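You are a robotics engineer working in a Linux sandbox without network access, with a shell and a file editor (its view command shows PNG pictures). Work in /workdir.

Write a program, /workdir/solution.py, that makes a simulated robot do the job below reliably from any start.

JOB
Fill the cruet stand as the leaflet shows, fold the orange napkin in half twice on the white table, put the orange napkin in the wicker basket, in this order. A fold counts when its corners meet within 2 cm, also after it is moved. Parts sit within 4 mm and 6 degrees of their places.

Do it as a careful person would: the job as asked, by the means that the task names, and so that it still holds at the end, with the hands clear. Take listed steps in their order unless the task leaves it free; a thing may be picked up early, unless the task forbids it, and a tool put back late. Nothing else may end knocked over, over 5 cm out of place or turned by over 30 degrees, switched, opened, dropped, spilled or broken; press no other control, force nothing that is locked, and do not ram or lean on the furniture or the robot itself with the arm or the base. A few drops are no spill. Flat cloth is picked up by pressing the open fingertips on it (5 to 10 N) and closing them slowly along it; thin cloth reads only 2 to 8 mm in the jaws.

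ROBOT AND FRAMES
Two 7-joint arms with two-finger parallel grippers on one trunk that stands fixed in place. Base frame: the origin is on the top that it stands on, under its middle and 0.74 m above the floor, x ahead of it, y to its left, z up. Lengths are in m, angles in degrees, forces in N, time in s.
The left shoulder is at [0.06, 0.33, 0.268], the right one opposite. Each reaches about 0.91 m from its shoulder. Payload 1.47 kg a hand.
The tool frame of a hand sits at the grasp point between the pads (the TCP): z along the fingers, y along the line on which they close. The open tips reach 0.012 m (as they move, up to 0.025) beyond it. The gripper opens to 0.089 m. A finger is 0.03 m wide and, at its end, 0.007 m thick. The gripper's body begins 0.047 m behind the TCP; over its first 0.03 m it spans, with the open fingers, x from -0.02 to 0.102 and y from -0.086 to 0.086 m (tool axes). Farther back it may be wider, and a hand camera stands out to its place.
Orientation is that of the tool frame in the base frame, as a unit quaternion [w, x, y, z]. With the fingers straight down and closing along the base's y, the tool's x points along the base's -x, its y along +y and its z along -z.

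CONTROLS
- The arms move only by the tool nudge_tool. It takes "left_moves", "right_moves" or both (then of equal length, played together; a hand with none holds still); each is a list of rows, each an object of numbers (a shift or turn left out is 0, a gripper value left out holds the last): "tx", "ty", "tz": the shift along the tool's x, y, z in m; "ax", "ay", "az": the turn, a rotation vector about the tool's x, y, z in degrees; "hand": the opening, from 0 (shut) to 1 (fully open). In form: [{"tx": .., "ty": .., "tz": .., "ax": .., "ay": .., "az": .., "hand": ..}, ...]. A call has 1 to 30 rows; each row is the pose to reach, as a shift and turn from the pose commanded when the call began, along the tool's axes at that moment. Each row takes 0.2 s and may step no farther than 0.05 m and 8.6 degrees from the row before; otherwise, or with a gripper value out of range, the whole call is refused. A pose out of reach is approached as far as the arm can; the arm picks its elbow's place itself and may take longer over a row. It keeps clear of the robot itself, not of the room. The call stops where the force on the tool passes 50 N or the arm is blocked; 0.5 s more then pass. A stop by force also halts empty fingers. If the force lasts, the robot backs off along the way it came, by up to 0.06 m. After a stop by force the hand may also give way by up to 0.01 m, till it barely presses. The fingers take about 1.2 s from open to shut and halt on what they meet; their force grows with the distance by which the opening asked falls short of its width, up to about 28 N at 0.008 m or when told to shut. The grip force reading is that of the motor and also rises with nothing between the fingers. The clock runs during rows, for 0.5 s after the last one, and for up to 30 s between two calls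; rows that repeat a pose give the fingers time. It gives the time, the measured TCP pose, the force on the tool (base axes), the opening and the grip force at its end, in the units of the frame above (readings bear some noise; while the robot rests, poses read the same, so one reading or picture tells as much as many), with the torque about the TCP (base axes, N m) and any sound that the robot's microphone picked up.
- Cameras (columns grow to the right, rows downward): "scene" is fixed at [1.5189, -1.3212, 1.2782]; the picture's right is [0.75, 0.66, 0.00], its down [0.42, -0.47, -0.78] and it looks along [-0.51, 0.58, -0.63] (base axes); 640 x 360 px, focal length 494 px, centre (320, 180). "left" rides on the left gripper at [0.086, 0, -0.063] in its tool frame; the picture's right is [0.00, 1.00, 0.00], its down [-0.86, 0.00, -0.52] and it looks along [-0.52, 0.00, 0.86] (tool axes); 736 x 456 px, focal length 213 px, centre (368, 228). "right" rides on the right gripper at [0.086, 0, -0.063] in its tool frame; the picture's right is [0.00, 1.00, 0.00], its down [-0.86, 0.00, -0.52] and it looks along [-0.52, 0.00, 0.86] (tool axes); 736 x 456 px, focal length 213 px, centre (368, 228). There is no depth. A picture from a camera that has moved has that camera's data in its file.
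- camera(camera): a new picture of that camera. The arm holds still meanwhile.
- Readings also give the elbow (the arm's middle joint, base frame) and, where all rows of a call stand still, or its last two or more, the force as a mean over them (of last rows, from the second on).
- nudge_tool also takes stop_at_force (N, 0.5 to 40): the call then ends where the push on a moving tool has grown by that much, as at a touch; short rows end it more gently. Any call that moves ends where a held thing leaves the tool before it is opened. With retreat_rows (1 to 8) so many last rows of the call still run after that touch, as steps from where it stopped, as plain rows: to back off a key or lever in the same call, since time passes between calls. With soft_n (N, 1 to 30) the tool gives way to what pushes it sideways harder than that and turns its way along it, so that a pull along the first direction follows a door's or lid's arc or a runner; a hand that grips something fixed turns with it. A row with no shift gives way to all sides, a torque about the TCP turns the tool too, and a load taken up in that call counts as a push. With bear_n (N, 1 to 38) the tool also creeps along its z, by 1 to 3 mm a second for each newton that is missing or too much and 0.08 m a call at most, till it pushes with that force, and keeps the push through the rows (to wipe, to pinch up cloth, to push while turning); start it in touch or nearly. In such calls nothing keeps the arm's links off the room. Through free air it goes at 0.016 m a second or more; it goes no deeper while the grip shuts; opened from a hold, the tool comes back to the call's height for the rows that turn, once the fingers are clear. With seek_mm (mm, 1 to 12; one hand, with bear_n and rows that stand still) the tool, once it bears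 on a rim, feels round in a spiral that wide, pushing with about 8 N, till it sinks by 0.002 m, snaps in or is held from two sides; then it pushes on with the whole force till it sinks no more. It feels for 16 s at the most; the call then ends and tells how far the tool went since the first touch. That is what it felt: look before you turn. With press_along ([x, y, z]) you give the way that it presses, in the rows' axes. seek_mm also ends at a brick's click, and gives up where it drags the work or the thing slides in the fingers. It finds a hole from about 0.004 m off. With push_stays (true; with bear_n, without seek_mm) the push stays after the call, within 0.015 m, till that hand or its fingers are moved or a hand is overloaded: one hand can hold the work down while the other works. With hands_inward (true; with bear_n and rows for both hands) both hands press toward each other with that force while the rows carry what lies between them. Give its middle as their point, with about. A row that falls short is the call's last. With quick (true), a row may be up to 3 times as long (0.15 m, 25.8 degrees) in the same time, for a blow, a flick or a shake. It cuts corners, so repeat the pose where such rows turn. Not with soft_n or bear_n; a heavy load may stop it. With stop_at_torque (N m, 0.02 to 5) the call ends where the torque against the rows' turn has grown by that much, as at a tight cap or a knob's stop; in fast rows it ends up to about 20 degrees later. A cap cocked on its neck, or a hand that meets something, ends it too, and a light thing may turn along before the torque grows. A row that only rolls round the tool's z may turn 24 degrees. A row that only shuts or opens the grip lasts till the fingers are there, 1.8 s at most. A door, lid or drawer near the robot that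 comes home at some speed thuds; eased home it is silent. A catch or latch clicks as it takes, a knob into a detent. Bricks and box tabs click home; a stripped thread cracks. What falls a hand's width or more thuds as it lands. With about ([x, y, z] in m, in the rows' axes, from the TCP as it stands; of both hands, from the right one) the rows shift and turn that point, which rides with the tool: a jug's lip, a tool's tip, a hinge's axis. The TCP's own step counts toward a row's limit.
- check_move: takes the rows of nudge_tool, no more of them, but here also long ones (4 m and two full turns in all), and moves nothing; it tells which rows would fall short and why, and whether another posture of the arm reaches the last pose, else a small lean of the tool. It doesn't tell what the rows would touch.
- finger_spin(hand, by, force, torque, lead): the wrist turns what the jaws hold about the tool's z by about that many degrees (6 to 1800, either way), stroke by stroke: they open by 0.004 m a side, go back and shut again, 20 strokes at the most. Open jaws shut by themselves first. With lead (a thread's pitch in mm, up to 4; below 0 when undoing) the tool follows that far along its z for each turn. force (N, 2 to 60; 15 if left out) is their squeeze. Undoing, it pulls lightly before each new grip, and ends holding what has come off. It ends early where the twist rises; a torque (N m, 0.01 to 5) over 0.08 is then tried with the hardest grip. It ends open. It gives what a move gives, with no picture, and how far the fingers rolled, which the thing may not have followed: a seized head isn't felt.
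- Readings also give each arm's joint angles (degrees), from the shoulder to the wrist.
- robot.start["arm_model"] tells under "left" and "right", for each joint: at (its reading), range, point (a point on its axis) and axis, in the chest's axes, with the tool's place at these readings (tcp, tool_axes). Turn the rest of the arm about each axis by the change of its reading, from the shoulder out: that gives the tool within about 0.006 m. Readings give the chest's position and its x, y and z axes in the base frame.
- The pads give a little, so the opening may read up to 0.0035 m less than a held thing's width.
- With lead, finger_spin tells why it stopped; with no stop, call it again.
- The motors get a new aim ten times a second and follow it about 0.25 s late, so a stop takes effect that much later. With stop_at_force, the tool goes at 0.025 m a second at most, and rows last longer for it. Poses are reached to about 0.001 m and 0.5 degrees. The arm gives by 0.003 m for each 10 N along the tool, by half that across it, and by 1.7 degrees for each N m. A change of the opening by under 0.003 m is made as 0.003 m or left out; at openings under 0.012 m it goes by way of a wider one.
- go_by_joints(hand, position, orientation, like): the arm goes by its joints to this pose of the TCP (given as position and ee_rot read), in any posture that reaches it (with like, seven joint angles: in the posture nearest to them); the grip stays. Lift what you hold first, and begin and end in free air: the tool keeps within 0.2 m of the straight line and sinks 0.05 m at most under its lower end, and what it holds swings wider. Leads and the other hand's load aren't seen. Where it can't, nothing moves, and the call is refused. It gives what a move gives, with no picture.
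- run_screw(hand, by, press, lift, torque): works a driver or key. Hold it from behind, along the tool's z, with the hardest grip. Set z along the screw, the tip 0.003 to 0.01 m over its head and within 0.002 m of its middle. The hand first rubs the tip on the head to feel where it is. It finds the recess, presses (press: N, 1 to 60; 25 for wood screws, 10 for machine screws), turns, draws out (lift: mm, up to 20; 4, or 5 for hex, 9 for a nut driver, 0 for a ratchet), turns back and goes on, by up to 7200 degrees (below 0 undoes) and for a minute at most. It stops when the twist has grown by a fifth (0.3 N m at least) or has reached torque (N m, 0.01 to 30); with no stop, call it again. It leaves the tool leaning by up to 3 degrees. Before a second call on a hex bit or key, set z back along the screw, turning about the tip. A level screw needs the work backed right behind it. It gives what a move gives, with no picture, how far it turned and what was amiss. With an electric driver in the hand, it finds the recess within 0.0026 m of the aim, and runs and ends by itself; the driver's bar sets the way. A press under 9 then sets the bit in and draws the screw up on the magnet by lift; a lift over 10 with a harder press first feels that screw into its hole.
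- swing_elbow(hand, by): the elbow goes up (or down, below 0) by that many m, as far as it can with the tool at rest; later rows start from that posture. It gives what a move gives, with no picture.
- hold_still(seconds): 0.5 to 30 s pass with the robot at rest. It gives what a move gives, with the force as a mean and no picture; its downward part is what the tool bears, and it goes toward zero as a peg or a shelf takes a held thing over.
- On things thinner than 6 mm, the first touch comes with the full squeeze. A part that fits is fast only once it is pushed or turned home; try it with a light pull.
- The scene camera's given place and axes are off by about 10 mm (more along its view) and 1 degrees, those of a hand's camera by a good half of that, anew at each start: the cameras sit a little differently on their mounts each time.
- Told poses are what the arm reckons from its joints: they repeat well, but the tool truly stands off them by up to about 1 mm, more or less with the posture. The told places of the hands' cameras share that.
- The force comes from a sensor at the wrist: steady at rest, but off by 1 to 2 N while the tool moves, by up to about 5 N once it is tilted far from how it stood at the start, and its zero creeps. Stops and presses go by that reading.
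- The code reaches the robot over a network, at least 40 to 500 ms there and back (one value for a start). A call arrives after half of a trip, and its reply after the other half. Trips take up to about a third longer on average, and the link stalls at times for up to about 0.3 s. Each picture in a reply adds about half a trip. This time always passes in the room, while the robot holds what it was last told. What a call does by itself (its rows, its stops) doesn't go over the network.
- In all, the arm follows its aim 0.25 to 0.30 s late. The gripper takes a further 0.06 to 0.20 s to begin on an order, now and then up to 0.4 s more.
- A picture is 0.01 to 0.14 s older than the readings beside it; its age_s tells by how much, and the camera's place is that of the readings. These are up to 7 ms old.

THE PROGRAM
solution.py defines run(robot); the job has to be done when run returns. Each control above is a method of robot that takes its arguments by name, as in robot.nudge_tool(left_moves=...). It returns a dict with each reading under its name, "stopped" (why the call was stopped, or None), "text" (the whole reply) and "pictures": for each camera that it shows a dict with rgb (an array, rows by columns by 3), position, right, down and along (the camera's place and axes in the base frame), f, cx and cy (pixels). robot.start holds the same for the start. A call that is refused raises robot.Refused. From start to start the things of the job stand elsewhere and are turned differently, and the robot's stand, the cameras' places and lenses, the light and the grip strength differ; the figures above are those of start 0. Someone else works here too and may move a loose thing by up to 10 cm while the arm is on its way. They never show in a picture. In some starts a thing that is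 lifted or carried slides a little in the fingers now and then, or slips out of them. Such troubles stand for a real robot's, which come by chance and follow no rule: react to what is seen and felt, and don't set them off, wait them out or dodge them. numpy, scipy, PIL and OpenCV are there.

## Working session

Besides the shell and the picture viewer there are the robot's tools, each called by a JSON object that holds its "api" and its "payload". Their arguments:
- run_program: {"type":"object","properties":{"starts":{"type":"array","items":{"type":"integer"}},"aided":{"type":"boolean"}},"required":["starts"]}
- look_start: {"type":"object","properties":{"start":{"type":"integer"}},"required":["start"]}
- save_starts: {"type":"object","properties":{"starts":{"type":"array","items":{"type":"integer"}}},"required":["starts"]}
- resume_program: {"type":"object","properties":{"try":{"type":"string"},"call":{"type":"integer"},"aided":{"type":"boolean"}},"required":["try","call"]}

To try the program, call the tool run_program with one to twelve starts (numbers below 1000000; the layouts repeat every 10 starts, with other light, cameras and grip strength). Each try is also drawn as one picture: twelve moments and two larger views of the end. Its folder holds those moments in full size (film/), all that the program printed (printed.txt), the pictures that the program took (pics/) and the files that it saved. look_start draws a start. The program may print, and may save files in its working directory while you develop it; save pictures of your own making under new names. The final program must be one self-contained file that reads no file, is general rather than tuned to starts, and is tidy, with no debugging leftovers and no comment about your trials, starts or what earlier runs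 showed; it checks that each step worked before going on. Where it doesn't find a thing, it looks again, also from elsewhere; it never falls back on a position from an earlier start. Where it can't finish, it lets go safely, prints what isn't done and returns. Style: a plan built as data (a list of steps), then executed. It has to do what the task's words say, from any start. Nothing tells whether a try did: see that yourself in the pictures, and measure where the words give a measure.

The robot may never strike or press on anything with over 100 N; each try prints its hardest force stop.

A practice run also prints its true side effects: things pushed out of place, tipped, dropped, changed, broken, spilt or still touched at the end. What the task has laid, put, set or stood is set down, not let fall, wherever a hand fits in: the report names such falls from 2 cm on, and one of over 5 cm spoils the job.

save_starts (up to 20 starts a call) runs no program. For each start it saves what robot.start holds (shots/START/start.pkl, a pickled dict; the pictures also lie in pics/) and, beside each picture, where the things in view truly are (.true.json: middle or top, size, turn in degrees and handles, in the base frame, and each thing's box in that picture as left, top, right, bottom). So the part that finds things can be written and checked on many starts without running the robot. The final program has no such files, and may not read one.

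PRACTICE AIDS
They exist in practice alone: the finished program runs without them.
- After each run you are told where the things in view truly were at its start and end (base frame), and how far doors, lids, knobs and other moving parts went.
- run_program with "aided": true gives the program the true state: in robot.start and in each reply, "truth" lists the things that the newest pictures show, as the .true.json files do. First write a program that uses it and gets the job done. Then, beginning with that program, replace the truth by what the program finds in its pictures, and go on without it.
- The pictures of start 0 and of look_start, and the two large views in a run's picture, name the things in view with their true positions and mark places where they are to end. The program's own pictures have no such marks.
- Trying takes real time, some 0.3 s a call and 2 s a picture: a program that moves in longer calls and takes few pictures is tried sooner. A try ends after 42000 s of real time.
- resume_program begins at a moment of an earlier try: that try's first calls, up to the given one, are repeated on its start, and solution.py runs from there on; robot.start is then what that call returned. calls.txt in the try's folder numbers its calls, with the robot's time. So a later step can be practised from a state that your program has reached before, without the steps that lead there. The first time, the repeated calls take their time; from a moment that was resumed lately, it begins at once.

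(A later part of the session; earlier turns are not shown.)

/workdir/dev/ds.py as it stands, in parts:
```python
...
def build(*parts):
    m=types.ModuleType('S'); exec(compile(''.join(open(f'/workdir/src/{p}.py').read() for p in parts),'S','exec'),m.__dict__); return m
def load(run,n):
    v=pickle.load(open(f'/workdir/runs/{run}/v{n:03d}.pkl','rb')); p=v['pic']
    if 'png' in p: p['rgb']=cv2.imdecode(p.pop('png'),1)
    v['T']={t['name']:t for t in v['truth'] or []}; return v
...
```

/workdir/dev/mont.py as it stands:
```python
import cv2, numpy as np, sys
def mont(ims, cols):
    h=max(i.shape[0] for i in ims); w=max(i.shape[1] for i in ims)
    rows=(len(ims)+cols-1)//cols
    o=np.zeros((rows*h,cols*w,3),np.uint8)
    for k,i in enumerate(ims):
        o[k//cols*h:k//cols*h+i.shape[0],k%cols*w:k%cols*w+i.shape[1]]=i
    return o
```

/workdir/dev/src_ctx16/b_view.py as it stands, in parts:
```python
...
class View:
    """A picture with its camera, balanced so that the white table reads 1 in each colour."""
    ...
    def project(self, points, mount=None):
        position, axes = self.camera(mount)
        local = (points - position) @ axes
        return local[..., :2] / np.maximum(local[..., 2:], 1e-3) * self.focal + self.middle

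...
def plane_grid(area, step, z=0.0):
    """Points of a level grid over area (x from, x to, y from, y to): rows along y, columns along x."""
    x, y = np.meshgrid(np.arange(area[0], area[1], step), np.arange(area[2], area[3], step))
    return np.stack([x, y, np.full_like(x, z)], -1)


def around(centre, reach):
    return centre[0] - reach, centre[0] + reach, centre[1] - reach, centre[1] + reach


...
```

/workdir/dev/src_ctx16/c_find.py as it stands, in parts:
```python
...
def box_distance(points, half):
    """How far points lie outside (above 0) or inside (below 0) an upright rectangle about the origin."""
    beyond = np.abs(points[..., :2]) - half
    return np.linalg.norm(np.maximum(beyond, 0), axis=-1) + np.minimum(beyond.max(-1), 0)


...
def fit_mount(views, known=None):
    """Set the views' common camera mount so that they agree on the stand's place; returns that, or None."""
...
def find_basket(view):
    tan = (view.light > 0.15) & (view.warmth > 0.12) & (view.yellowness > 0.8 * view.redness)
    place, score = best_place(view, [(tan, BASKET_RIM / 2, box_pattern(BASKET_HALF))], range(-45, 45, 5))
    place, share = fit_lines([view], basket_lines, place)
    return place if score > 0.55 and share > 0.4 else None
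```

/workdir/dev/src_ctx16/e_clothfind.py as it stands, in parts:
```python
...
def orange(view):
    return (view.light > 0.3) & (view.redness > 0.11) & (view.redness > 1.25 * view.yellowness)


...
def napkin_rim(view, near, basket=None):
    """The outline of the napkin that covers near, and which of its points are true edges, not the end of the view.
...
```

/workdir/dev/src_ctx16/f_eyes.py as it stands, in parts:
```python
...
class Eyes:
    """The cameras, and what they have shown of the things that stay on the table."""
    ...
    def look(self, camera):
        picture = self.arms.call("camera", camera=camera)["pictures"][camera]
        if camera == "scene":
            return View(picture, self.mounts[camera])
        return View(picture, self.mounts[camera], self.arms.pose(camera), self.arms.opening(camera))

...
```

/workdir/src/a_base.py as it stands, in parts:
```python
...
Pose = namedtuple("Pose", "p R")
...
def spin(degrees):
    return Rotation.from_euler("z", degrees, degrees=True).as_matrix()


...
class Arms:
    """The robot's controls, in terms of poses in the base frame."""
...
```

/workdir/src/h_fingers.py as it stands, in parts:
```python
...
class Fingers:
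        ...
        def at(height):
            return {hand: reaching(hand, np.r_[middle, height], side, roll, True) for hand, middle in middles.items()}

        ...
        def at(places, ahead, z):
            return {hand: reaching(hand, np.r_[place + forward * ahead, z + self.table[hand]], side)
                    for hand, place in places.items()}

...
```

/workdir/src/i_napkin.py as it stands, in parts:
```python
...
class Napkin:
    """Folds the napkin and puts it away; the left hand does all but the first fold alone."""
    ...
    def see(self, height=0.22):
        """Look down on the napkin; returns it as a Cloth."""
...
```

{"api": "run_program", "payload": {"starts": [100,101,102,103,104,105,106,107,108,109]}}

```text
start 100: the program ran to its end; ended at 564 s after 262 calls; force stops 0; side effects: none; picture: runs/057_start100/film.png
truly, at the start (base frame, m): cruet stand middle [0.485, -0.145, 0.082], turned 90.0 degrees; table oil bottle middle [0.676, -0.338, 0.068], turned 80.0 degrees; green sauce bottle middle [0.765, -0.353, 0.068], turned 80.0 degrees; table vinegar bottle middle [0.587, -0.323, 0.068], turned 80.0 degrees; table salt shaker middle [0.629, -0.406, 0.037], turned 80.0 degrees; table pepper shaker middle [0.767, -0.429, 0.037], turned 80.0 degrees; table paprika shaker middle [0.56, -0.395, 0.037], turned 80.0 degrees; toothpick holder middle [0.698, -0.418, 0.037], turned 80.0 degrees; orange napkin middle [0.663, 0.375, 0.0], its own corners [[0.838, 0.196, 0.001], [0.839, 0.539, 0.001], [0.497, 0.547, 0.001], [0.496, 0.203, 0.001]], 100% lying open; white table top [0.39, -0.025, 0.0], turned 90.0 degrees; wicker basket inside top [0.7, 0.006, 0.004], turned 94.0 degrees; cruet leaflet middle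 [0.229, -0.368, 0.133], turned 86.0 degrees
truly, at the end (base frame, m): cruet stand middle [0.485, -0.145, 0.082], turned 90.0 degrees; table oil bottle middle [0.462, -0.216, 0.078], turned 81.0 degrees; green sauce bottle middle [0.461, -0.144, 0.078], turned 82.0 degrees; table vinegar bottle middle [0.461, -0.074, 0.078], turned 80.0 degrees; table salt shaker middle [0.528, -0.229, 0.047], turned 88.0 degrees; table pepper shaker middle [0.528, -0.174, 0.047], turned 88.0 degrees; table paprika shaker middle [0.527, -0.117, 0.047], turned 88.0 degrees; toothpick holder middle [0.528, -0.061, 0.047], turned 89.0 degrees; orange napkin middle [0.686, -0.011, 0.008], its own corners [[0.759, 0.076, 0.007], [0.754, 0.082, 0.005], [0.756, 0.076, 0.006], [0.751, 0.082, 0.007]], 26% lying open; white table top [0.39, -0.025, 0.0], turned 90.0 degrees; wicker basket inside top [0.7, 0.006, 0.004], turned 94.0 degrees; wicker basket middle [0.7, 0.006, 0.019], turned 94.0 degrees; cruet leaflet middle [0.229, -0.368, 0.133], turned 86.0 degrees; brown cruet tray middle [0.671, -0.371, 0.006], turned 80.0 degrees
truly, parts that move: burger press plunger slides from 0 (shut) to 85 (open) mm: -0 at the start, -0 to -0 on the way, -0 at the end; salad spinner basket turns from 0 (shut) to 360 (open) degrees: -0 at the start, -0 to -0 on the way, -0 at the end; salad spinner lid turns from 0 (shut) to 105 (open) degrees: -0 at the start, -0 to -0 on the way, -0 at the end
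The stand is filled, and the napkin lies folded in the basket.

start 101: the program ran to its end; ended at 507 s after 282 calls; force stops 0; side effects: none; picture: runs/057_start101/film.png
truly, at the start (base frame, m): cruet stand middle [0.485, -0.045, 0.082], turned 90.0 degrees; table oil bottle middle [0.684, -0.261, 0.068], turned 88.0 degrees; green sauce bottle middle [0.774, -0.265, 0.068], turned 88.0 degrees; table vinegar bottle middle [0.594, -0.257, 0.068], turned 88.0 degrees; table salt shaker middle [0.646, -0.334, 0.037], turned 88.0 degrees; table pepper shaker middle [0.786, -0.34, 0.037], turned 88.0 degrees; table paprika shaker middle [0.576, -0.331, 0.037], turned 88.0 degrees; toothpick holder middle [0.716, -0.337, 0.037], turned 88.0 degrees; orange napkin middle [0.612, 0.437, 0.0], its own corners [[0.8, 0.272, 0.001], [0.774, 0.615, 0.001], [0.433, 0.595, 0.001], [0.459, 0.253, 0.001]], 100% lying open; white table top [0.39, 0.075, 0.0], turned 90.0 degrees; wicker basket inside top [0.693, 0.088, 0.004], turned 91.0 degrees; cruet leaflet middle [0.27, -0.297, 0.133], turned 90.0 degrees
truly, at the end (base frame, m): cruet stand middle [0.486, -0.045, 0.082], turned 90.0 degrees; table oil bottle middle [0.462, -0.117, 0.078], turned 81.0 degrees; green sauce bottle middle [0.461, -0.044, 0.078], turned 82.0 degrees; table vinegar bottle middle [0.462, 0.028, 0.078], turned 80.0 degrees; table salt shaker middle [0.527, -0.129, 0.047], turned 88.0 degrees; table pepper shaker middle [0.528, -0.073, 0.047], turned 81.0 degrees; table paprika shaker middle [0.527, -0.017, 0.047], turned 83.0 degrees; toothpick holder middle [0.528, 0.039, 0.047], turned 89.0 degrees; orange napkin middle [0.675, 0.061, 0.005], its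 own corners [[0.751, 0.146, 0.002], [0.742, 0.147, 0.001], [0.75, 0.146, 0.001], [0.746, 0.15, 0.002]], 25% lying open; white table top [0.39, 0.075, 0.0], turned 90.0 degrees; wicker basket inside top [0.675, -0.139, 0.004], turned 91.0 degrees; cruet leaflet middle [0.27, -0.297, 0.133], turned 90.0 degrees; wicker basket middle [0.675, -0.139, 0.019], turned 91.0 degrees; brown cruet tray middle [0.686, -0.334, 0.006], turned 91.0 degrees
truly, parts that move: burger press plunger slides from 0 (shut) to 85 (open) mm: -0 at the start, -0 to -0 on the way, -0 at the end; salad spinner basket turns from 0 (shut) to 360 (open) degrees: -0 at the start, -0 to -0 on the way, -0 at the end
The stand is filled, and the napkin lies folded in the basket.

start 102: the program ran to its end; ended at 540 s after 261 calls; force stops 0; side effects: none; picture: runs/057_start102/film.png
truly, at the start (base frame, m): cruet stand middle [0.485, -0.249, 0.082], turned 91.0 degrees; table oil bottle middle [0.639, -0.441, 0.068], turned 93.0 degrees; green sauce bottle middle [0.729, -0.436, 0.068], turned 93.0 degrees; table vinegar bottle middle [0.549, -0.446, 0.068], turned 93.0 degrees; table salt shaker middle [0.608, -0.518, 0.037], turned 93.0 degrees; table pepper shaker middle [0.748, -0.51, 0.037], turned 93.0 degrees; table paprika shaker middle [0.538, -0.521, 0.037], turned 93.0 degrees; toothpick holder middle [0.678, -0.514, 0.037], turned 93.0 degrees; orange napkin middle [0.619, 0.246, 0.0], its own corners [[0.805, 0.078, 0.001], [0.784, 0.421, 0.001], [0.442, 0.407, 0.001], [0.463, 0.064, 0.001]], 100% lying open; white table top [0.39, -0.125, 0.0], turned 90.0 degrees; wicker basket inside top [0.699, -0.117, 0.004], turned 88.0 degrees; cruet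 leaflet middle [0.239, -0.46, 0.133], turned 93.0 degrees
truly, at the end (base frame, m): cruet stand middle [0.485, -0.249, 0.082], turned 91.0 degrees; table oil bottle middle [0.462, -0.322, 0.078], turned 103.0 degrees; green sauce bottle middle [0.461, -0.25, 0.078], turned 102.0 degrees; table vinegar bottle middle [0.46, -0.177, 0.078], turned 107.0 degrees; table salt shaker middle [0.527, -0.333, 0.047], turned 112.0 degrees; table pepper shaker middle [0.528, -0.278, 0.047], turned 109.0 degrees; table paprika shaker middle [0.526, -0.222, 0.047], turned 115.0 degrees; toothpick holder middle [0.527, -0.165, 0.047], turned 110.0 degrees; orange napkin middle [0.677, -0.126, 0.009], its own corners [[0.754, -0.042, 0.007], [0.746, -0.042, 0.005], [0.751, -0.041, 0.006], [0.749, -0.033, 0.006]], 26% lying open; white table top [0.39, -0.125, 0.0], turned 90.0 degrees; wicker basket inside top [0.699, -0.117, 0.004], turned 88.0 degrees; wicker basket middle [0.699, -0.117, 0.019], turned 88.0 degrees; brown cruet tray middle [0.641, -0.474, 0.006], turned 93.0 degrees; cruet leaflet middle [0.239, -0.46, 0.133], turned 92.0 degrees
truly, parts that move: burger press plunger slides from 0 (shut) to 85 (open) mm: -0 at the start, -0 to -0 on the way, -0 at the end; salad spinner basket turns from 0 (shut) to 360 (open) degrees: -0 at the start, -0 to -0 on the way, -0 at the end; salad spinner lid turns from 0 (shut) to 105 (open) degrees: -0 at the start, -0 to -0 on the way, -0 at the end; salad spinner crank turns from 0 (shut) to 360 (open) degrees: -0 at the start, -0 to -0 on the way, -0 at the end
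The stand is filled, and the napkin lies folded in the basket.

start 103: the program ran to its end; ended at 552 s after 276 calls; force stops 0; side effects: none; picture: runs/057_start103/film.png
truly, at the start (base frame, m): cruet stand middle [0.466, 0.052, 0.082], turned 91.0 degrees; table oil bottle middle [0.665, -0.168, 0.068], turned 87.0 degrees; green sauce bottle middle [0.755, -0.174, 0.068], turned 87.0 degrees; table vinegar bottle middle [0.575, -0.163, 0.068], turned 87.0 degrees; table salt shaker middle [0.626, -0.241, 0.037], turned 87.0 degrees; table pepper shaker middle [0.766, -0.249, 0.037], turned 87.0 degrees; table paprika shaker middle [0.556, -0.237, 0.037], turned 87.0 degrees; toothpick holder middle [0.696, -0.245, 0.037], turned 87.0 degrees; orange napkin middle [0.645, 0.561, 0.0], its own corners [[0.838, 0.402, 0.001], [0.802, 0.743, 0.001], [0.461, 0.714, 0.001], [0.497, 0.372, 0.001]], 100% lying open; white table top [0.39, 0.175, 0.0], turned 90.0 degrees; wicker basket inside top [0.71, 0.126, 0.004], turned 93.0 degrees
truly, at the end (base frame, m): cruet stand middle [0.467, 0.052, 0.082], turned 91.0 degrees; table oil bottle middle [0.444, -0.021, 0.078], turned 73.0 degrees; green sauce bottle middle [0.442, 0.052, 0.078], turned 75.0 degrees; table vinegar bottle middle [0.442, 0.124, 0.078], turned 70.0 degrees; table salt shaker middle [0.51, -0.031, 0.047], turned 80.0 degrees; table pepper shaker middle [0.51, 0.025, 0.047], turned 81.0 degrees; table paprika shaker middle [0.509, 0.081, 0.047], turned 77.0 degrees; toothpick holder middle [0.508, 0.136, 0.047], turned 80.0 degrees; orange napkin middle [0.688, 0.121, 0.008], its own corners [[0.749, 0.218, 0.007], [0.749, 0.214, 0.005], [0.752, 0.214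, 0.006], [0.748, 0.221, 0.006]], 26% lying open; white table top [0.39, 0.175, 0.0], turned 90.0 degrees; wicker basket inside top [0.71, 0.126, 0.004], turned 93.0 degrees; wicker basket middle [0.71, 0.126, 0.019], turned 93.0 degrees; cruet leaflet middle [0.258, -0.163, 0.133], turned 97.0 degrees; brown cruet tray middle [0.663, -0.201, 0.006], turned 87.0 degrees
truly, parts that move: burger press plunger slides from 0 (shut) to 85 (open) mm: -0 at the start, -0 to -0 on the way, -0 at the end; salad spinner basket turns from 0 (shut) to 360 (open) degrees: -0 at the start, -0 to -0 on the way, -0 at the end; salad spinner lid turns from 0 (shut) to 105 (open) degrees: -0 at the start, -0 to -0 on the way, -0 at the end
The stand is filled, and the napkin lies folded in the basket.

start 104: the program ran to its end; ended at 518 s after 259 calls; force stops 0; side effects: none; picture: runs/057_start104/film.png
truly, at the start (base frame, m): cruet stand middle [0.485, 0.005, 0.082], turned 90.0 degrees; table oil bottle middle [0.636, -0.18, 0.068], turned 98.0 degrees; green sauce bottle middle [0.725, -0.168, 0.068], turned 98.0 degrees; table vinegar bottle middle [0.547, -0.192, 0.068], turned 98.0 degrees; table salt shaker middle [0.611, -0.259, 0.037], turned 98.0 degrees; table pepper shaker middle [0.75, -0.241, 0.037], turned 98.0 degrees; table paprika shaker middle [0.542, -0.269, 0.037], turned 98.0 degrees; toothpick holder middle [0.68, -0.25, 0.037], turned 98.0 degrees; orange napkin middle [0.647, 0.527, 0.0], its own corners [[0.813, 0.339, 0.001], [0.831, 0.683, 0.001], [0.49, 0.707, 0.001], [0.472, 0.363, 0.001]], 100% lying open; white table top [0.39, 0.125, 0.0], turned 90.0 degrees; wicker basket inside top [0.699, 0.159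, 0.004], turned 95.0 degrees; brown cruet tray middle [0.64, -0.213, 0.006], turned 98.0 degrees; cruet leaflet middle [0.252, -0.215, 0.133], turned 87.0 degrees; wicker basket middle [0.699, 0.159, 0.019], turned 95.0 degrees
truly, at the end (base frame, m): cruet stand middle [0.485, 0.005, 0.082], turned 90.0 degrees; table oil bottle middle [0.461, -0.066, 0.078], turned 82.0 degrees; green sauce bottle middle [0.46, 0.005, 0.078], turned 84.0 degrees; table vinegar bottle middle [0.461, 0.078, 0.078], turned 82.0 degrees; table salt shaker middle [0.527, -0.079, 0.047], turned 90.0 degrees; table pepper shaker middle [0.528, -0.023, 0.047], turned 91.0 degrees; table paprika shaker middle [0.527, 0.033, 0.047], turned 90.0 degrees; toothpick holder middle [0.528, 0.09, 0.047], turned 91.0 degrees; orange napkin middle [0.686, 0.147, 0.009], its own corners [[0.752, 0.237, 0.007], [0.752, 0.236, 0.005], [0.754, 0.239, 0.006], [0.75, 0.245, 0.006]], 26% lying open; white table top [0.39, 0.125, 0.0], turned 90.0 degrees; wicker basket inside top [0.701, 0.159, 0.004], turned 94.0 degrees; wicker basket middle [0.701, 0.159, 0.019], turned 94.0 degrees; cruet leaflet middle [0.252, -0.215, 0.133], turned 87.0 degrees; brown cruet tray middle [0.64, -0.213, 0.006], turned 98.0 degrees
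truly, parts that move: burger press plunger slides from 0 (shut) to 85 (open) mm: -0 at the start, -0 to -0 on the way, -0 at the end; salad spinner basket turns from 0 (shut) to 360 (open) degrees: -0 at the start, -0 to -0 on the way, -0 at the end; salad spinner lid turns from 0 (shut) to 105 (open) degrees: -0 at the start, -0 to -0 on the way, -0 at the end
The stand is filled, and the napkin lies folded in the basket.

start 105: the program ran to its end; ended at 461 s after 272 calls; force stops 0; side effects: none; picture: runs/057_start105/film.png
truly, at the start (base frame, m): cruet stand middle [0.485, -0.095, 0.082], turned 90.0 degrees; table oil bottle middle [0.651, -0.292, 0.068], turned 80.0 degrees; green sauce bottle middle [0.739, -0.307, 0.068], turned 80.0 degrees; table vinegar bottle middle [0.562, -0.276, 0.068], turned 80.0 degrees; table salt shaker middle [0.603, -0.36, 0.037], turned 80.0 degrees; table pepper shaker middle [0.741, -0.384, 0.037], turned 80.0 degrees; table paprika shaker middle [0.534, -0.348, 0.037], turned 80.0 degrees; toothpick holder middle [0.672, -0.372, 0.037], turned 80.0 degrees; orange napkin middle [0.665, 0.389, 0.0], its own corners [[0.834, 0.204, 0.001], [0.846, 0.547, 0.001], [0.505, 0.567, 0.001], [0.492, 0.223, 0.001]], 100% lying open; white table top [0.39, 0.025, 0.0], turned 90.0 degrees; wicker basket inside top [0.706, -0.007, 0.004], turned 98.0 degrees; cruet leaflet middle [0.249, -0.325, 0.133], turned 100.0 degrees
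truly, at the end (base frame, m): cruet stand middle [0.486, -0.095, 0.082], turned 90.0 degrees; table oil bottle middle [0.463, -0.166, 0.078], turned 77.0 degrees; green sauce bottle middle [0.462, -0.096, 0.078], turned 78.0 degrees; table vinegar bottle middle [0.462, -0.024, 0.078], turned 79.0 degrees; table salt shaker middle [0.528, -0.179, 0.047], turned 83.0 degrees; table pepper shaker middle [0.528, -0.123, 0.047], turned 82.0 degrees; table paprika shaker middle [0.527, -0.067, 0.047], turned 82.0 degrees; toothpick holder middle [0.529, -0.011, 0.047], turned 84.0 degrees; orange napkin middle [0.676, -0.005, 0.008], its own corners [[0.708, 0.101, 0.007], [0.717, 0.099, 0.005], [0.715, 0.102, 0.005], [0.708, 0.104, 0.006]], 26% lying open; white table top [0.39, 0.025, 0.0], turned 90.0 degrees; wicker basket inside top [0.706, -0.007, 0.004], turned 98.0 degrees; wicker basket middle [0.706, -0.007, 0.019], turned 98.0 degrees; cruet leaflet middle [0.249, -0.325, 0.133], turned 100.0 degrees; brown cruet tray middle [0.645, -0.325, 0.006], turned 80.0 degrees
truly, parts that move: burger press plunger slides from 0 (shut) to 85 (open) mm: -0 at the start, -0 to -0 on the way, -0 at the end; salad spinner basket turns from 0 (shut) to 360 (open) degrees: -0 at the start, -0 to -0 on the way, -0 at the end; salad spinner lid turns from 0 (shut) to 105 (open) degrees: -0 at the start, -0 to -0 on the way, -0 at the end
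The stand is filled, and the napkin lies folded in the basket.

start 106: the program ran to its end; ended at 578 s after 275 calls; force stops 0; side effects: none; picture: runs/057_start106/film.png
truly, at the start (base frame, m): cruet stand middle [0.485, -0.145, 0.082], turned 90.0 degrees; table oil bottle middle [0.662, -0.338, 0.068], turned 80.0 degrees; green sauce bottle middle [0.751, -0.353, 0.068], turned 80.0 degrees; table vinegar bottle middle [0.573, -0.323, 0.068], turned 80.0 degrees; table salt shaker middle [0.615, -0.406, 0.037], turned 80.0 degrees; table pepper shaker middle [0.753, -0.429, 0.037], turned 80.0 degrees; table paprika shaker middle [0.546, -0.394, 0.037], turned 80.0 degrees; toothpick holder middle [0.684, -0.418, 0.037], turned 80.0 degrees; orange napkin middle [0.582, 0.348, 0.0], its own corners [[0.793, 0.213, 0.001], [0.716, 0.548, 0.001], [0.381, 0.478, 0.001], [0.458, 0.143, 0.001]], 100% lying open; white table top [0.39, -0.025, 0.0], turned 90.0 degrees; wicker basket inside top [0.693, -0.042, 0.004], turned 92.0 degrees; cruet leaflet middle [0.254, -0.394, 0.133], turned 90.0 degrees
truly, at the end (base frame, m): cruet stand middle [0.486, -0.145, 0.082], turned 90.0 degrees; table oil bottle middle [0.461, -0.216, 0.078], turned 81.0 degrees; green sauce bottle middle [0.461, -0.145, 0.078], turned 82.0 degrees; table vinegar bottle middle [0.461, -0.073, 0.078], turned 80.0 degrees; table salt shaker middle [0.528, -0.23, 0.047], turned 88.0 degrees; table pepper shaker middle [0.528, -0.173, 0.047], turned 87.0 degrees; table paprika shaker middle [0.527, -0.116, 0.047], turned 88.0 degrees; toothpick holder middle [0.528, -0.061, 0.047], turned 88.0 degrees; orange napkin middle [0.682, -0.062, 0.008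], its own corners [[0.764, 0.016, 0.008], [0.761, 0.023, 0.005], [0.763, 0.02, 0.006], [0.753, 0.022, 0.007]], 26% lying open; white table top [0.39, -0.025, 0.0], turned 90.0 degrees; wicker basket inside top [0.693, -0.042, 0.004], turned 92.0 degrees; wicker basket middle [0.693, -0.042, 0.019], turned 92.0 degrees; cruet leaflet middle [0.254, -0.394, 0.133], turned 90.0 degrees; brown cruet tray middle [0.656, -0.37, 0.006], turned 80.0 degrees
truly, parts that move: burger press plunger slides from 0 (shut) to 85 (open) mm: -0 at the start, -0 to -0 on the way, -0 at the end; salad spinner basket turns from 0 (shut) to 360 (open) degrees: -0 at the start, -0 to -0 on the way, -0 at the end; salad spinner lid turns from 0 (shut) to 105 (open) degrees: -0 at the start, -0 to -0 on the way, -0 at the end; salad spinner crank turns from 0 (shut) to 360 (open) degrees: -0 at the start, -0 to -0 on the way, -0 at the end
The stand is filled, and the napkin lies folded in the basket.

start 107: the program ran to its end; ended at 531 s after 296 calls; force stops 0; side effects: none; picture: runs/057_start107/film.png
truly, at the start (base frame, m): cruet stand middle [0.485, -0.145, 0.082], turned 90.0 degrees; table oil bottle middle [0.654, -0.334, 0.068], turned 94.0 degrees; green sauce bottle middle [0.744, -0.328, 0.068], turned 94.0 degrees; table vinegar bottle middle [0.565, -0.341, 0.068], turned 94.0 degrees; table salt shaker middle [0.625, -0.412, 0.037], turned 94.0 degrees; table pepper shaker middle [0.764, -0.402, 0.037], turned 94.0 degrees; table paprika shaker middle [0.555, -0.416, 0.037], turned 94.0 degrees; toothpick holder middle [0.694, -0.407, 0.037], turned 94.0 degrees; orange napkin middle [0.653, 0.349, 0.0], its own corners [[0.836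, 0.179, 0.001], [0.821, 0.522, 0.001], [0.479, 0.513, 0.001], [0.494, 0.17, 0.001]], 100% lying open; white table top [0.39, -0.025, 0.0], turned 90.0 degrees; wicker basket inside top [0.694, -0.009, 0.004], turned 88.0 degrees; cruet leaflet middle [0.227, -0.361, 0.133], turned 92.0 degrees
truly, at the end (base frame, m): cruet stand middle [0.485, -0.144, 0.082], turned 90.0 degrees; table oil bottle middle [0.46, -0.216, 0.078], turned 95.0 degrees; green sauce bottle middle [0.461, -0.145, 0.078], turned 95.0 degrees; table vinegar bottle middle [0.461, -0.072, 0.078], turned 95.0 degrees; table salt shaker middle [0.527, -0.229, 0.047], turned 101.0 degrees; table pepper shaker middle [0.526, -0.173, 0.047], turned 99.0 degrees; table paprika shaker middle [0.527, -0.117, 0.047], turned 103.0 degrees; toothpick holder middle [0.528, -0.061, 0.047], turned 102.0 degrees; orange napkin middle [0.436, 0.236, 0.003], its own corners [[0.5, 0.056, 0.001], [0.52, 0.4, 0.001], [0.526, 0.398, 0.003], [0.502, 0.058, 0.002]], 50% lying open; white table top [0.39, -0.025, 0.0], turned 90.0 degrees; wicker basket inside top [0.694, -0.009, 0.004], turned 88.0 degrees; brown cruet tray middle [0.657, -0.367, 0.006], turned 94.0 degrees; cruet leaflet middle [0.227, -0.361, 0.133], turned 92.0 degrees
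truly, parts that move: burger press plunger slides from 0 (shut) to 85 (open) mm: -0 at the start, -0 to -0 on the way, -0 at the end; salad spinner basket turns from 0 (shut) to 360 (open) degrees: -0 at the start, -0 to -0 on the way, -0 at the end; salad spinner lid turns from 0 (shut) to 105 (open) degrees: -0 at the start, -0 to -0 on the way, -0 at the end
Could not fold the napkin in half again: the napkin's end could not be picked up
Not done: fold the napkin in half again; put the napkin in the basket

start 108: the program ran to its end; ended at 479 s after 274 calls; force stops 0; side effects: none; picture: runs/057_start108/film.png
truly, at the start (base frame, m): cruet stand middle [0.472, -0.242, 0.082], turned 89.0 degrees; table oil bottle middle [0.675, -0.435, 0.068], turned 96.0 degrees; green sauce bottle middle [0.765, -0.425, 0.068], turned 96.0 degrees; table vinegar bottle middle [0.586, -0.445, 0.068], turned 96.0 degrees; table salt shaker middle [0.649, -0.514, 0.037], turned 96.0 degrees; table pepper shaker middle [0.788, -0.498, 0.037], turned 96.0 degrees; table paprika shaker middle [0.579, -0.522, 0.037], turned 96.0 degrees; toothpick holder middle [0.719, -0.506, 0.037], turned 96.0 degrees; orange napkin middle [0.638, 0.286, 0.0], its own corners [[0.808, 0.102, 0.001], [0.819, 0.445, 0.001], [0.477, 0.463, 0.001], [0.466, 0.119, 0.001]], 100% lying open; white table top [0.39, -0.125, 0.0], turned 90.0 degrees; wicker basket inside top [0.697, -0.111, 0.004], turned 100.0 degrees; cruet leaflet middle [0.269, -0.472, 0.133], turned 95.0 degrees; brown cruet tray middle [0.679, -0.468, 0.006], turned 96.0 degrees; wicker basket middle [0.697, -0.111, 0.019], turned 100.0 degrees
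truly, at the end (base frame, m): cruet stand middle [0.472, -0.242, 0.082], turned 89.0 degrees; table oil bottle middle [0.446, -0.314, 0.078], turned 105.0 degrees; green sauce bottle middle [0.448, -0.241, 0.078], turned 100.0 degrees; table vinegar bottle middle [0.45, -0.17, 0.078], turned 114.0 degrees; table salt shaker middle [0.513, -0.327, 0.047], turned 113.0 degrees; table pepper shaker middle [0.513, -0.271, 0.047], turned 105.0 degrees; table paprika shaker middle [0.514, -0.215, 0.047], turned 116.0 degrees; toothpick holder middle [0.516, -0.159, 0.047], turned 110.0 degrees; orange napkin middle [0.684, -0.137, 0.008], its own corners [[0.744, -0.043, 0.007], [0.748, -0.041, 0.005], [0.75, -0.042, 0.005], [0.742, -0.043, 0.006]], 26% lying open; wicker basket inside top [0.697, -0.111, 0.004], turned 100.0 degrees; wicker basket middle [0.697, -0.111, 0.019], turned 100.0 degrees; cruet leaflet middle [0.269, -0.472, 0.133], turned 95.0 degrees; brown cruet tray middle [0.679, -0.468, 0.006], turned 96.0 degrees
truly, parts that move: burger press plunger slides from 0 (shut) to 85 (open) mm: -0 at the start, -0 to -0 on the way, -0 at the end; salad spinner basket turns from 0 (shut) to 360 (open) degrees: -0 at the start, -0 to -0 on the way, -0 at the end; salad spinner lid turns from 0 (shut) to 105 (open) degrees: -0 at the start, -0 to -0 on the way, -0 at the end
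Could not put the napkin in the basket: the napkin does not lie inside the basket
Not done: put the napkin in the basket

start 109: the program ran to its end; ended at 506 s after 272 calls; force stops 0; side effects: none; picture: runs/057_start109/film.png
truly, at the start (base frame, m): cruet stand middle [0.464, -0.236, 0.082], turned 92.0 degrees; table oil bottle middle [0.669, -0.44, 0.068], turned 94.0 degrees; green sauce bottle middle [0.759, -0.433, 0.068], turned 94.0 degrees; table vinegar bottle middle [0.579, -0.446, 0.068], turned 94.0 degrees; table salt shaker middle [0.639, -0.517, 0.037], turned 94.0 degrees; table pepper shaker middle [0.779, -0.507, 0.037], turned 94.0 degrees; table paprika shaker middle [0.57, -0.522, 0.037], turned 94.0 degrees; toothpick holder middle [0.709, -0.512, 0.037], turned 94.0 degrees; orange napkin middle [0.611, 0.243, 0.0], its own corners [[0.772, 0.051, 0.001], [0.798, 0.394, 0.001], [0.458, 0.427, 0.001], [0.432, 0.084, 0.001]], 100% lying open; white table top [0.39, -0.125, 0.0], turned 90.0 degrees; wicker basket inside top [0.706, -0.089, 0.004], turned 88.0 degrees; cruet leaflet middle [0.261, -0.465, 0.133], turned 93.0 degrees
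truly, at the end (base frame, m): cruet stand middle [0.464, -0.236, 0.082], turned 92.0 degrees; table oil bottle middle [0.443, -0.308, 0.078], turned 105.0 degrees; green sauce bottle middle [0.44, -0.235, 0.078], turned 104.0 degrees; table vinegar bottle middle [0.438, -0.163, 0.078], turned 108.0 degrees; table salt shaker middle [0.508, -0.318, 0.047], turned 114.0 degrees; table pepper shaker middle [0.507, -0.262, 0.047], turned 105.0 degrees; table paprika shaker middle [0.506, -0.206, 0.047], turned 117.0 degrees; toothpick holder middle [0.505, -0.15, 0.047], turned 112.0 degrees; orange napkin middle [0.691, -0.111, 0.008], its own corners [[0.781, -0.044, 0.007], [0.779, -0.038, 0.005], [0.782, -0.039, 0.005], [0.774, -0.035, 0.007]], 27% lying open; wicker basket inside top [0.706, -0.089, 0.004], turned 88.0 degrees; wicker basket middle [0.706, -0.089, 0.019], turned 88.0 degrees; cruet leaflet middle [0.261, -0.465, 0.133], turned 93.0 degrees; brown cruet tray middle [0.671, -0.473, 0.006], turned 94.0 degrees
truly, parts that move: burger press plunger slides from 0 (shut) to 85 (open) mm: -0 at the start, -0 to -0 on the way, -0 at the end; salad spinner basket turns from 0 (shut) to 360 (open) degrees: -0 at the start, -0 to -0 on the way, -0 at the end; salad spinner lid turns from 0 (shut) to 105 (open) degrees: -0 at the start, -0 to -0 on the way, -0 at the end
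The stand is filled, and the napkin lies folded in the basket.
```

```bash
cd /workdir && cp solution.py dev/sol_057.py; ls runs/057_start101/pics | grep png | tail -8; python - <<'E'
import glob,cv2,numpy as np
rows=[]
for s,n in ((101,4),(108,2),(105,2)):
    fs=sorted(glob.glob(f'runs/057_start{s}/pics/*left.png'))[-n:]
    rows+= [cv2.putText(cv2.resize(cv2.imread(f),None,fx=.62,fy=.62,interpolation=cv2.INTER_AREA),f'{s} '+f[-12:-9],(5,18),0,.6,(255,0,0),2) for f in fs]
cv2.imwrite('dev/m.png',np.vstack([np.hstack(rows[i:i+2]) for i in range(0,8,2)]))
E
```

```text
269_left.png
285_left.png
288_left.png
290_left.png
301_left.png
304_left.png
307_left.png
322_left.png
```

View /workdir/dev/m.png

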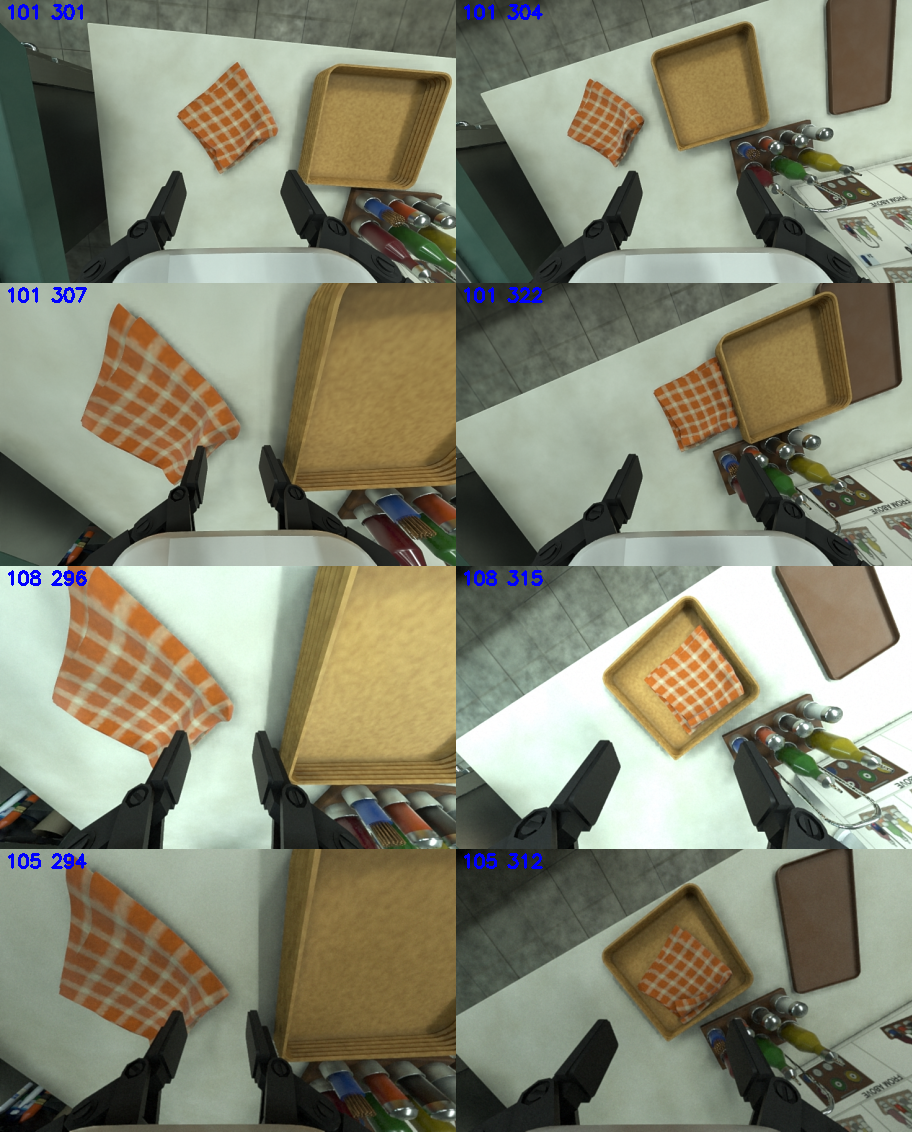

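```bash
cd /workdir && tail -42 runs/057_start101/calls.txt | awk '{printf "%s:%s:%s ",$1,$2,substr($4,1,3)}'; echo; tail -75 runs/057_start107/calls.txt | awk '{printf "%s:%s ",$1,substr($4,1,1)}'; ls runs/057_start107/pics | grep png | tail -13 | tr '\n' ' '; python - <<'E'
import glob,cv2,numpy as np
fs=[f'runs/057_start101/pics/{n}_left.png' for n in (269,290)]+sorted(glob.glob('runs/057_start107/pics/*left.png'))[-11:][:4]
rows=[cv2.putText(cv2.resize(cv2.imread(f),None,fx=.62,fy=.62,interpolation=cv2.INTER_AREA),f[14:17]+' '+f[-12:-9],(5,18),0,.6,(255,0,0),2) for f in fs]
cv2.imwrite('dev/m.png',np.vstack([np.hstack(rows[i:i+2]) for i in range(0,6,2)]))
E
```

```text
241:435.0:nud 242:437.1:nud 243:439.1:nud 244:441.8:nud 245:443.6:nud 246:445.9:nud 247:446.0:cam 248:447.2:nud 249:449.7:nud 250:449.8:cam 251:452.3:nud 252:452.4:cam 253:455.1:nud 254:456.6:nud 255:458.0:nud 256:459.5:nud 257:462.2:nud 258:464.8:nud 259:466.5:nud 260:467.8:nud 261:470.0:nud 262:470.2:cam 263:471.4:nud 264:473.7:nud 265:473.8:cam 266:476.3:nud 267:478.0:nud 268:478.1:cam 269:479.1:nud 270:480.1:nud 271:481.4:nud 272:483.3:nud 273:487.1:nud 274:488.9:nud 275:491.2:nud 276:494.2:nud 277:497.1:nud 278:500.0:nud 279:502.1:nud 280:504.3:nud 281:506.6:nud 282:506.8:cam 
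222:n 223:n 224:n 225:n 226:n 227:n 228:c 229:n 230:n 231:c 232:n 233:n 234:n 235:n 236:n 237:n 238:n 239:n 240:n 241:n 242:n 243:n 244:c 245:n 246:n 247:n 248:n 249:n 250:n 251:n 252:n 253:n 254:c 255:n 256:n 257:c 258:n 259:n 260:n 261:n 262:n 263:n 264:n 265:n 266:n 267:n 268:c 269:n 270:n 271:c 272:n 273:n 274:n 275:n 276:n 277:n 278:n 279:n 280:n 281:n 282:c 283:n 284:n 285:c 286:n 287:n 288:n 289:n 290:n 291:n 292:n 293:n 294:n 295:n 296:c 238_left.png 249_left.png 252_left.png 264_left.png 267_left.png 281_left.png 292_left.png 295_left.png 307_left.png 310_left.png 322_left.png 325_left.png 336_left.png 
```

View /workdir/dev/m.png

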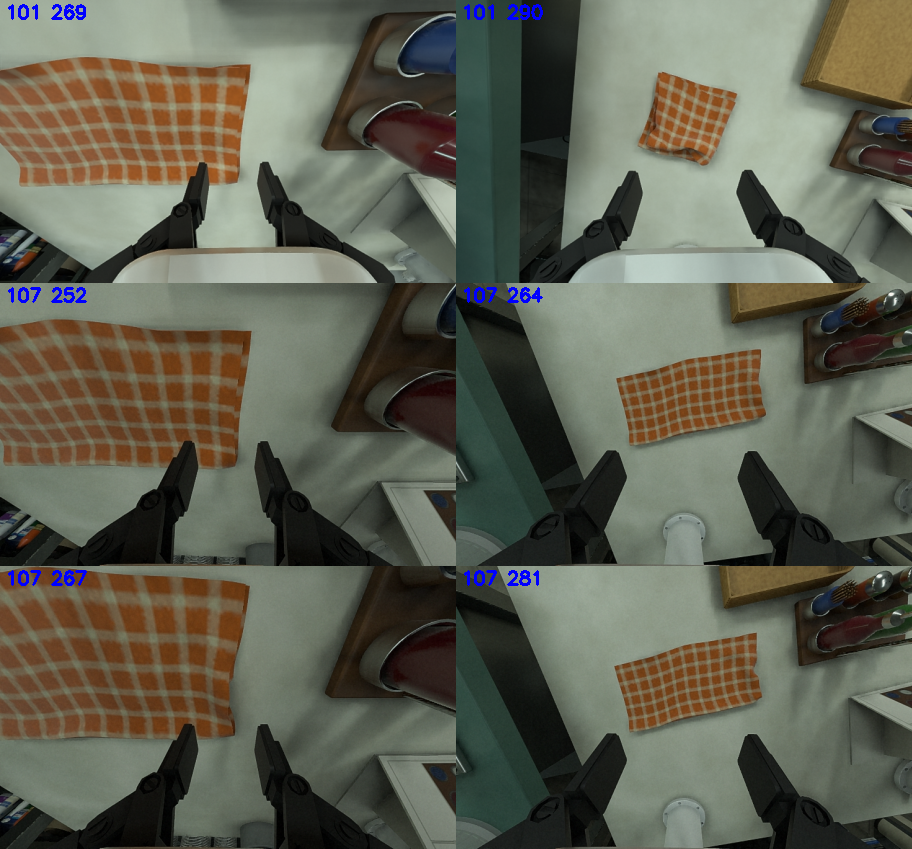

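```bash
cd /workdir && cat runs/057_start101/pics/290_left.json; echo; ls runs/057_start101/pics | grep png | head -16 | tr '\n' ' '; sed -n 205,232p runs/057_start107/calls.txt | awk '{printf "%s:%s ",$1,substr($4,1,1)}'; ls dev/*.py | tr '\n' ' '; sed -n 1,12p dev/t35.py | cut -c1-220
```

```text
{"position": [0.4476, 0.4279, 0.2884], "right": [0.2433, -0.97, -0.0001], "down": [-0.9516, -0.2387, 0.1939], "along": [-0.188, -0.0471, -0.9811], "f": 212.8, "cx": 368.0, "cy": 228.0, "age_s": 0.035}
000_left.png 000_right.png 000_scene.png 003_left.png 010_right.png 013_right.png 015_right.png 018_right.png 022_left.png 025_left.png 027_left.png 030_left.png 034_right.png 037_right.png 041_right.png 044_right.png 205:n 206:n 207:n 208:n 209:n 210:n 211:n 212:n 213:n 214:c 215:n 216:n 217:c 218:n 219:n 220:n 221:n 222:n 223:n 224:n 225:n 226:n 227:n 228:c 229:n 230:n 231:c 232:n dev/collide.py dev/crop.py dev/ds.py dev/e1.py dev/e10.py dev/e11.py dev/e12.py dev/e13.py dev/e14.py dev/e15.py dev/e16.py dev/e17.py dev/e18.py dev/e19.py dev/e2.py dev/e20.py dev/e21.py dev/e22.py dev/e23.py dev/e24.py dev/e25.py dev/e26.py dev/e27.py dev/e28.py dev/e29.py dev/e3.py dev/e30.py dev/e31.py dev/e32.py dev/e33.py dev/e34.py dev/e35.py dev/e36.py dev/e4.py dev/e5.py dev/e6.py dev/e7.py dev/e8.py dev/e9.py dev/f1.py dev/fitgeo.py dev/geo.py dev/hooks.py dev/hooks2.py dev/keys.py dev/lib0.py dev/lib1.py dev/m1.py dev/mock.py dev/mock11.py dev/mock12.py dev/mock13.py dev/mock14.py dev/mock16.py dev/mock18.py dev/mock19.py dev/mock20.py dev/mock30.py dev/mock31.py dev/mock8.py dev/mont.py dev/own.py dev/pairs.py dev/pv.py dev/rect.py dev/show.py dev/sol_057.py dev/sv.py dev/t1.py dev/t10.py dev/t11.py dev/t12.py dev/t13.py dev/t14.py dev/t15.py dev/t16.py dev/t17.py dev/t18.py dev/t19.py dev/t2.py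 dev/t20.py dev/t21.py dev/t22.py dev/t23.py dev/t24.py dev/t25.py dev/t26.py dev/t27.py dev/t28.py dev/t29.py dev/t3.py dev/t30.py dev/t31.py dev/t32.py dev/t33.py dev/t34.py dev/t35.py dev/t36.py dev/t37.py dev/t38.py dev/t39.py dev/t4.py dev/t5.py dev/t6.py dev/t7.py dev/t8.py dev/t9.py dev/tags.py dev/v15.py dev/v16.py dev/v17.py dev/v18.py dev/v19.py dev/v20.py dev/v21.py dev/v22.py dev/v23.py dev/var.py dev/warpfield.py from ds import *
S=build('a_base','b_view','c_find','d_cruetfind','e_clothfind','f_eyes','g_cruets')
r=sys.argv[1]; ns=[n for n,c,t in index(r) if t.startswith('survey')]; print(ns)
L=open(f'../runs/{r}/log.txt').read(); st=np.array(L.split('## mounts')[1].split('} [')[1].split(']')[0].split(),float)
class E: stand=st
C=S.Cruets(None,E); it=iter(ns); TT={}
def views(spot):
    vs=[load(r,next(it)) for _ in range(2)]
    for v in vs: TT.update(v['T'])
    return [view(S,v,v['mount']) for v in vs]
C._views=views
fc=S.find_cruet
```

```bash
cd /workdir && cat > dev/cl.py <<'E'
# helpers for CLEAN runs: pictures from pics/
import glob,json,sys,cv2,numpy as np
from ds import build
S=build('a_base','b_view','c_find','d_cruetfind','e_clothfind','f_eyes')
def names(r,cam): return sorted(f[:-4] for f in glob.glob(f'/workdir/runs/{r}/pics/*_{cam}.png'))
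def cview(n,mount,opening=.0888):
    p=json.load(open(n+'.json')); p['rgb']=cv2.imread(n+'.png')[...,::-1]
    if n.endswith('scene'): return S.View(p,mount)
    C=np.stack([p[k] for k in('right','down','along')],1); a=np.arctan2(.52,.86)
    R=C@np.array([[0,-np.cos(a),-np.sin(a)],[1,0,0],[0,-np.sin(a),np.cos(a)]]).T
    return S.View(p,mount,S.Pose(p['position']-R@[.086,0,-.063],R),opening)
def calib(r):
    m=np.zeros(6); rn=[n for n in names(r,'right')[1:5]]; st=S.fit_mount([cview(n,m) for n in rn])
    ml=np.zeros(6); ln=[n for n in names(r,'left') if n[-8:-5]>rn[-1][-9:-6]][:4]
    return ml,S.fit_mount([cview(n,ml) for n in ln],st)
if __name__=='__main__':
    for r in sys.argv[1:]:
        m,st=calib(r); print(r,f'mount={(1000*m).round(1).tolist()},stand={st.round(4).tolist()}')
E
cat > dev/e37.py <<'E'

def run(robot):
    arms=Arms(robot); eyes=Eyes(arms); eyes.mounts['left'][:]=np.array(VAR['mount'])/1000; eyes.table_edge=VAR['edge']; eyes.stand=np.array(VAR['stand'])
    N=Napkin(arms,eyes); eyes.look('left'); eyes.look('scene'); IX.extend([3,2,0,1]); exec(VAR.get('pre',''),globals())
    t=TRUTH['wicker basket']; eyes.basket=np.r_[t['centre'][:2],(t['yaw']+45)%90-45]
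    N.middle=np.array(tr('orange napkin')['centre'][:2]); N.facing=VAR.get('facing',0)
    try:
        if VAR['steps'][0]=='fold_again':
            N.cloth=N.see(); n=own(); say('F1 R',_f((n[0]-n[2])@spin(N.cloth.turn)),'L',_f((n[1]-n[3])@spin(N.cloth.turn)),'|')
        for s in VAR['steps']: getattr(N,s)()
    except Trouble as e: say(e)
    print(*OUT)
E
cd dev; python cl.py 057_start101 057_start107 057_start108; python - <<'E'
from cl import *
r='057_start108'; m,st=calib(r); ns=names(r,'left'); b=S.find_basket(cview(ns[-3],m)); v=cview(ns[-1],m); print(b,S.find_basket(v))
rim,_=S.napkin_rim(v,b[:2]); print(S.box_distance((rim-b[:2])@S.spin(b[2])[:2,:2],S.BASKET_HALF).max())
im=cv2.imread(ns[-1]+'.png'); im2=im.copy(); im2[S.orange(v)]=(255,0,0)
for p in v.project(np.c_[rim,np.full(len(rim),.008)]): im[int(p[1]),int(p[0])]=(255,0,0)
cv2.imwrite('m.png',np.hstack([im[30:330,200:520],im2[30:330,200:520]]))
E
```

```text
057_start101 mount=[-5.6, -2.9, -9.9, -1.3, 8.2, 4.7],stand=[0.4849, -0.0446, 0.2348]
057_start107 mount=[3.4, 2.4, 10.1, -5.8, -13.8, -4.2],stand=[0.485, -0.1452, -0.041]
057_start108 mount=[3.0, 0.5, 11.4, 3.7, 12.4, -10.4],stand=[0.4707, -0.2423, -1.0537]
[ 0.69485553 -0.10876781 10.49250651] [ 0.69534758 -0.10965123 10.52398112]Traceback (most recent call last):
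  File "<stdin>", line 3, in <module>
TypeError: unsupported operand type(s) for -: 'NoneType' and 'float'
```

View /workdir/dev/m.png

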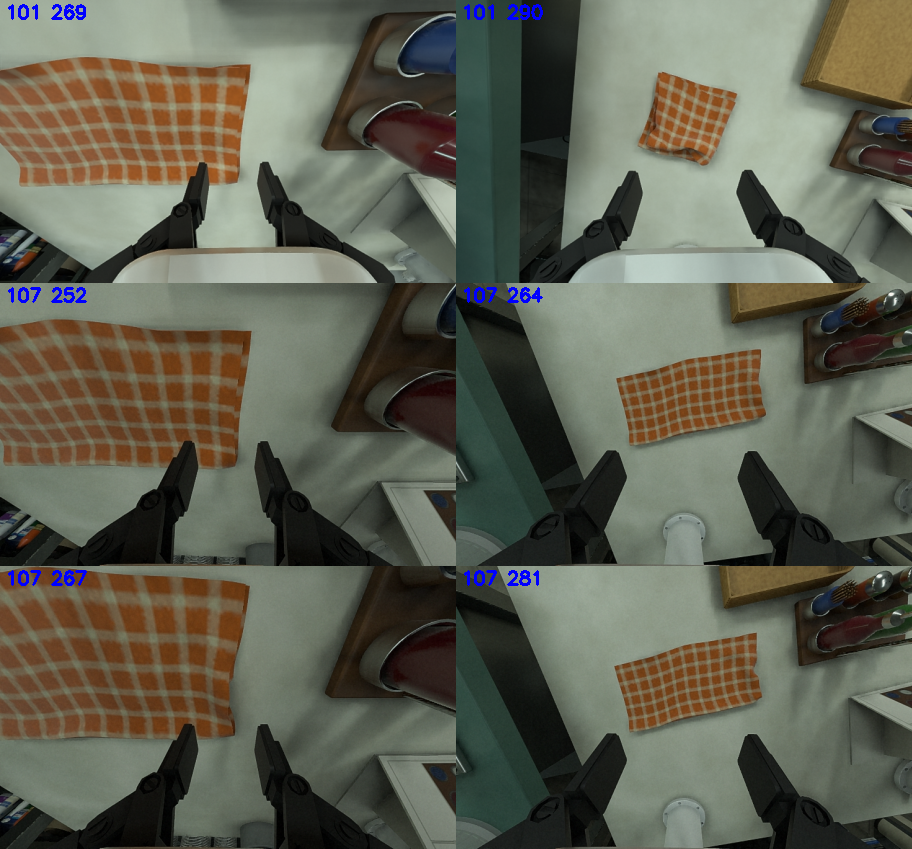

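```bash
cd /workdir/dev; cat > t40.py <<'E'
from cl import *
for s in (108,100,102,103,104,105,106,109):
    r=f'057_start{s}'; m,st=calib(r); ns=names(r,'left'); v=cview(ns[-1],m); b=S.find_basket(v)
    g=S.plane_grid(S.around(b,.11),.001,.008); ins=S.box_distance((g[...,:2]-b[:2])@S.spin(b[2])[:2,:2],S.BASKET_HALF)<-.012
    R,Y,L=(v.at(a,g)[ins] for a in(v.redness,v.yellowness,v.light)); raw=v.at(cv2.imread(ns[-1]+'.png')[...,2],g)[ins]
    warm=R+Y>.12; q=(R/Y)[warm]
    print(s,'ratio',np.percentile(q,[10,30,45,60,75,90,97]).round(2),'red',np.percentile(R[warm],[10,30,60,75,90]).round(2),'clip',(raw>250).mean().round(2),'orange',S.orange(v)[...].mean().round(3), 'white',np.percentile(cv2.imread(ns[-1]+'.png').reshape(-1,3),85,axis=0))
E
python t40.py
```

```text
108 ratio [0.4  0.45 0.67 0.91 1.17 1.24 1.29] red [0.06 0.06 0.09 0.17 0.22] clip 0.0 orange 0.006 white [254. 255. 252.]Traceback (most recent call last):
  File "/workdir/dev/t40.py", line 4, in <module>
    g=S.plane_grid(S.around(b,.11),.001,.008); ins=S.box_distance((g[...,:2]-b[:2])@S.spin(b[2])[:2,:2],S.BASKET_HALF)<-.012
                   ~~~~~~~~^^^^^^^
  File "S", line 396, in around
TypeError: 'NoneType' object is not subscriptable
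```

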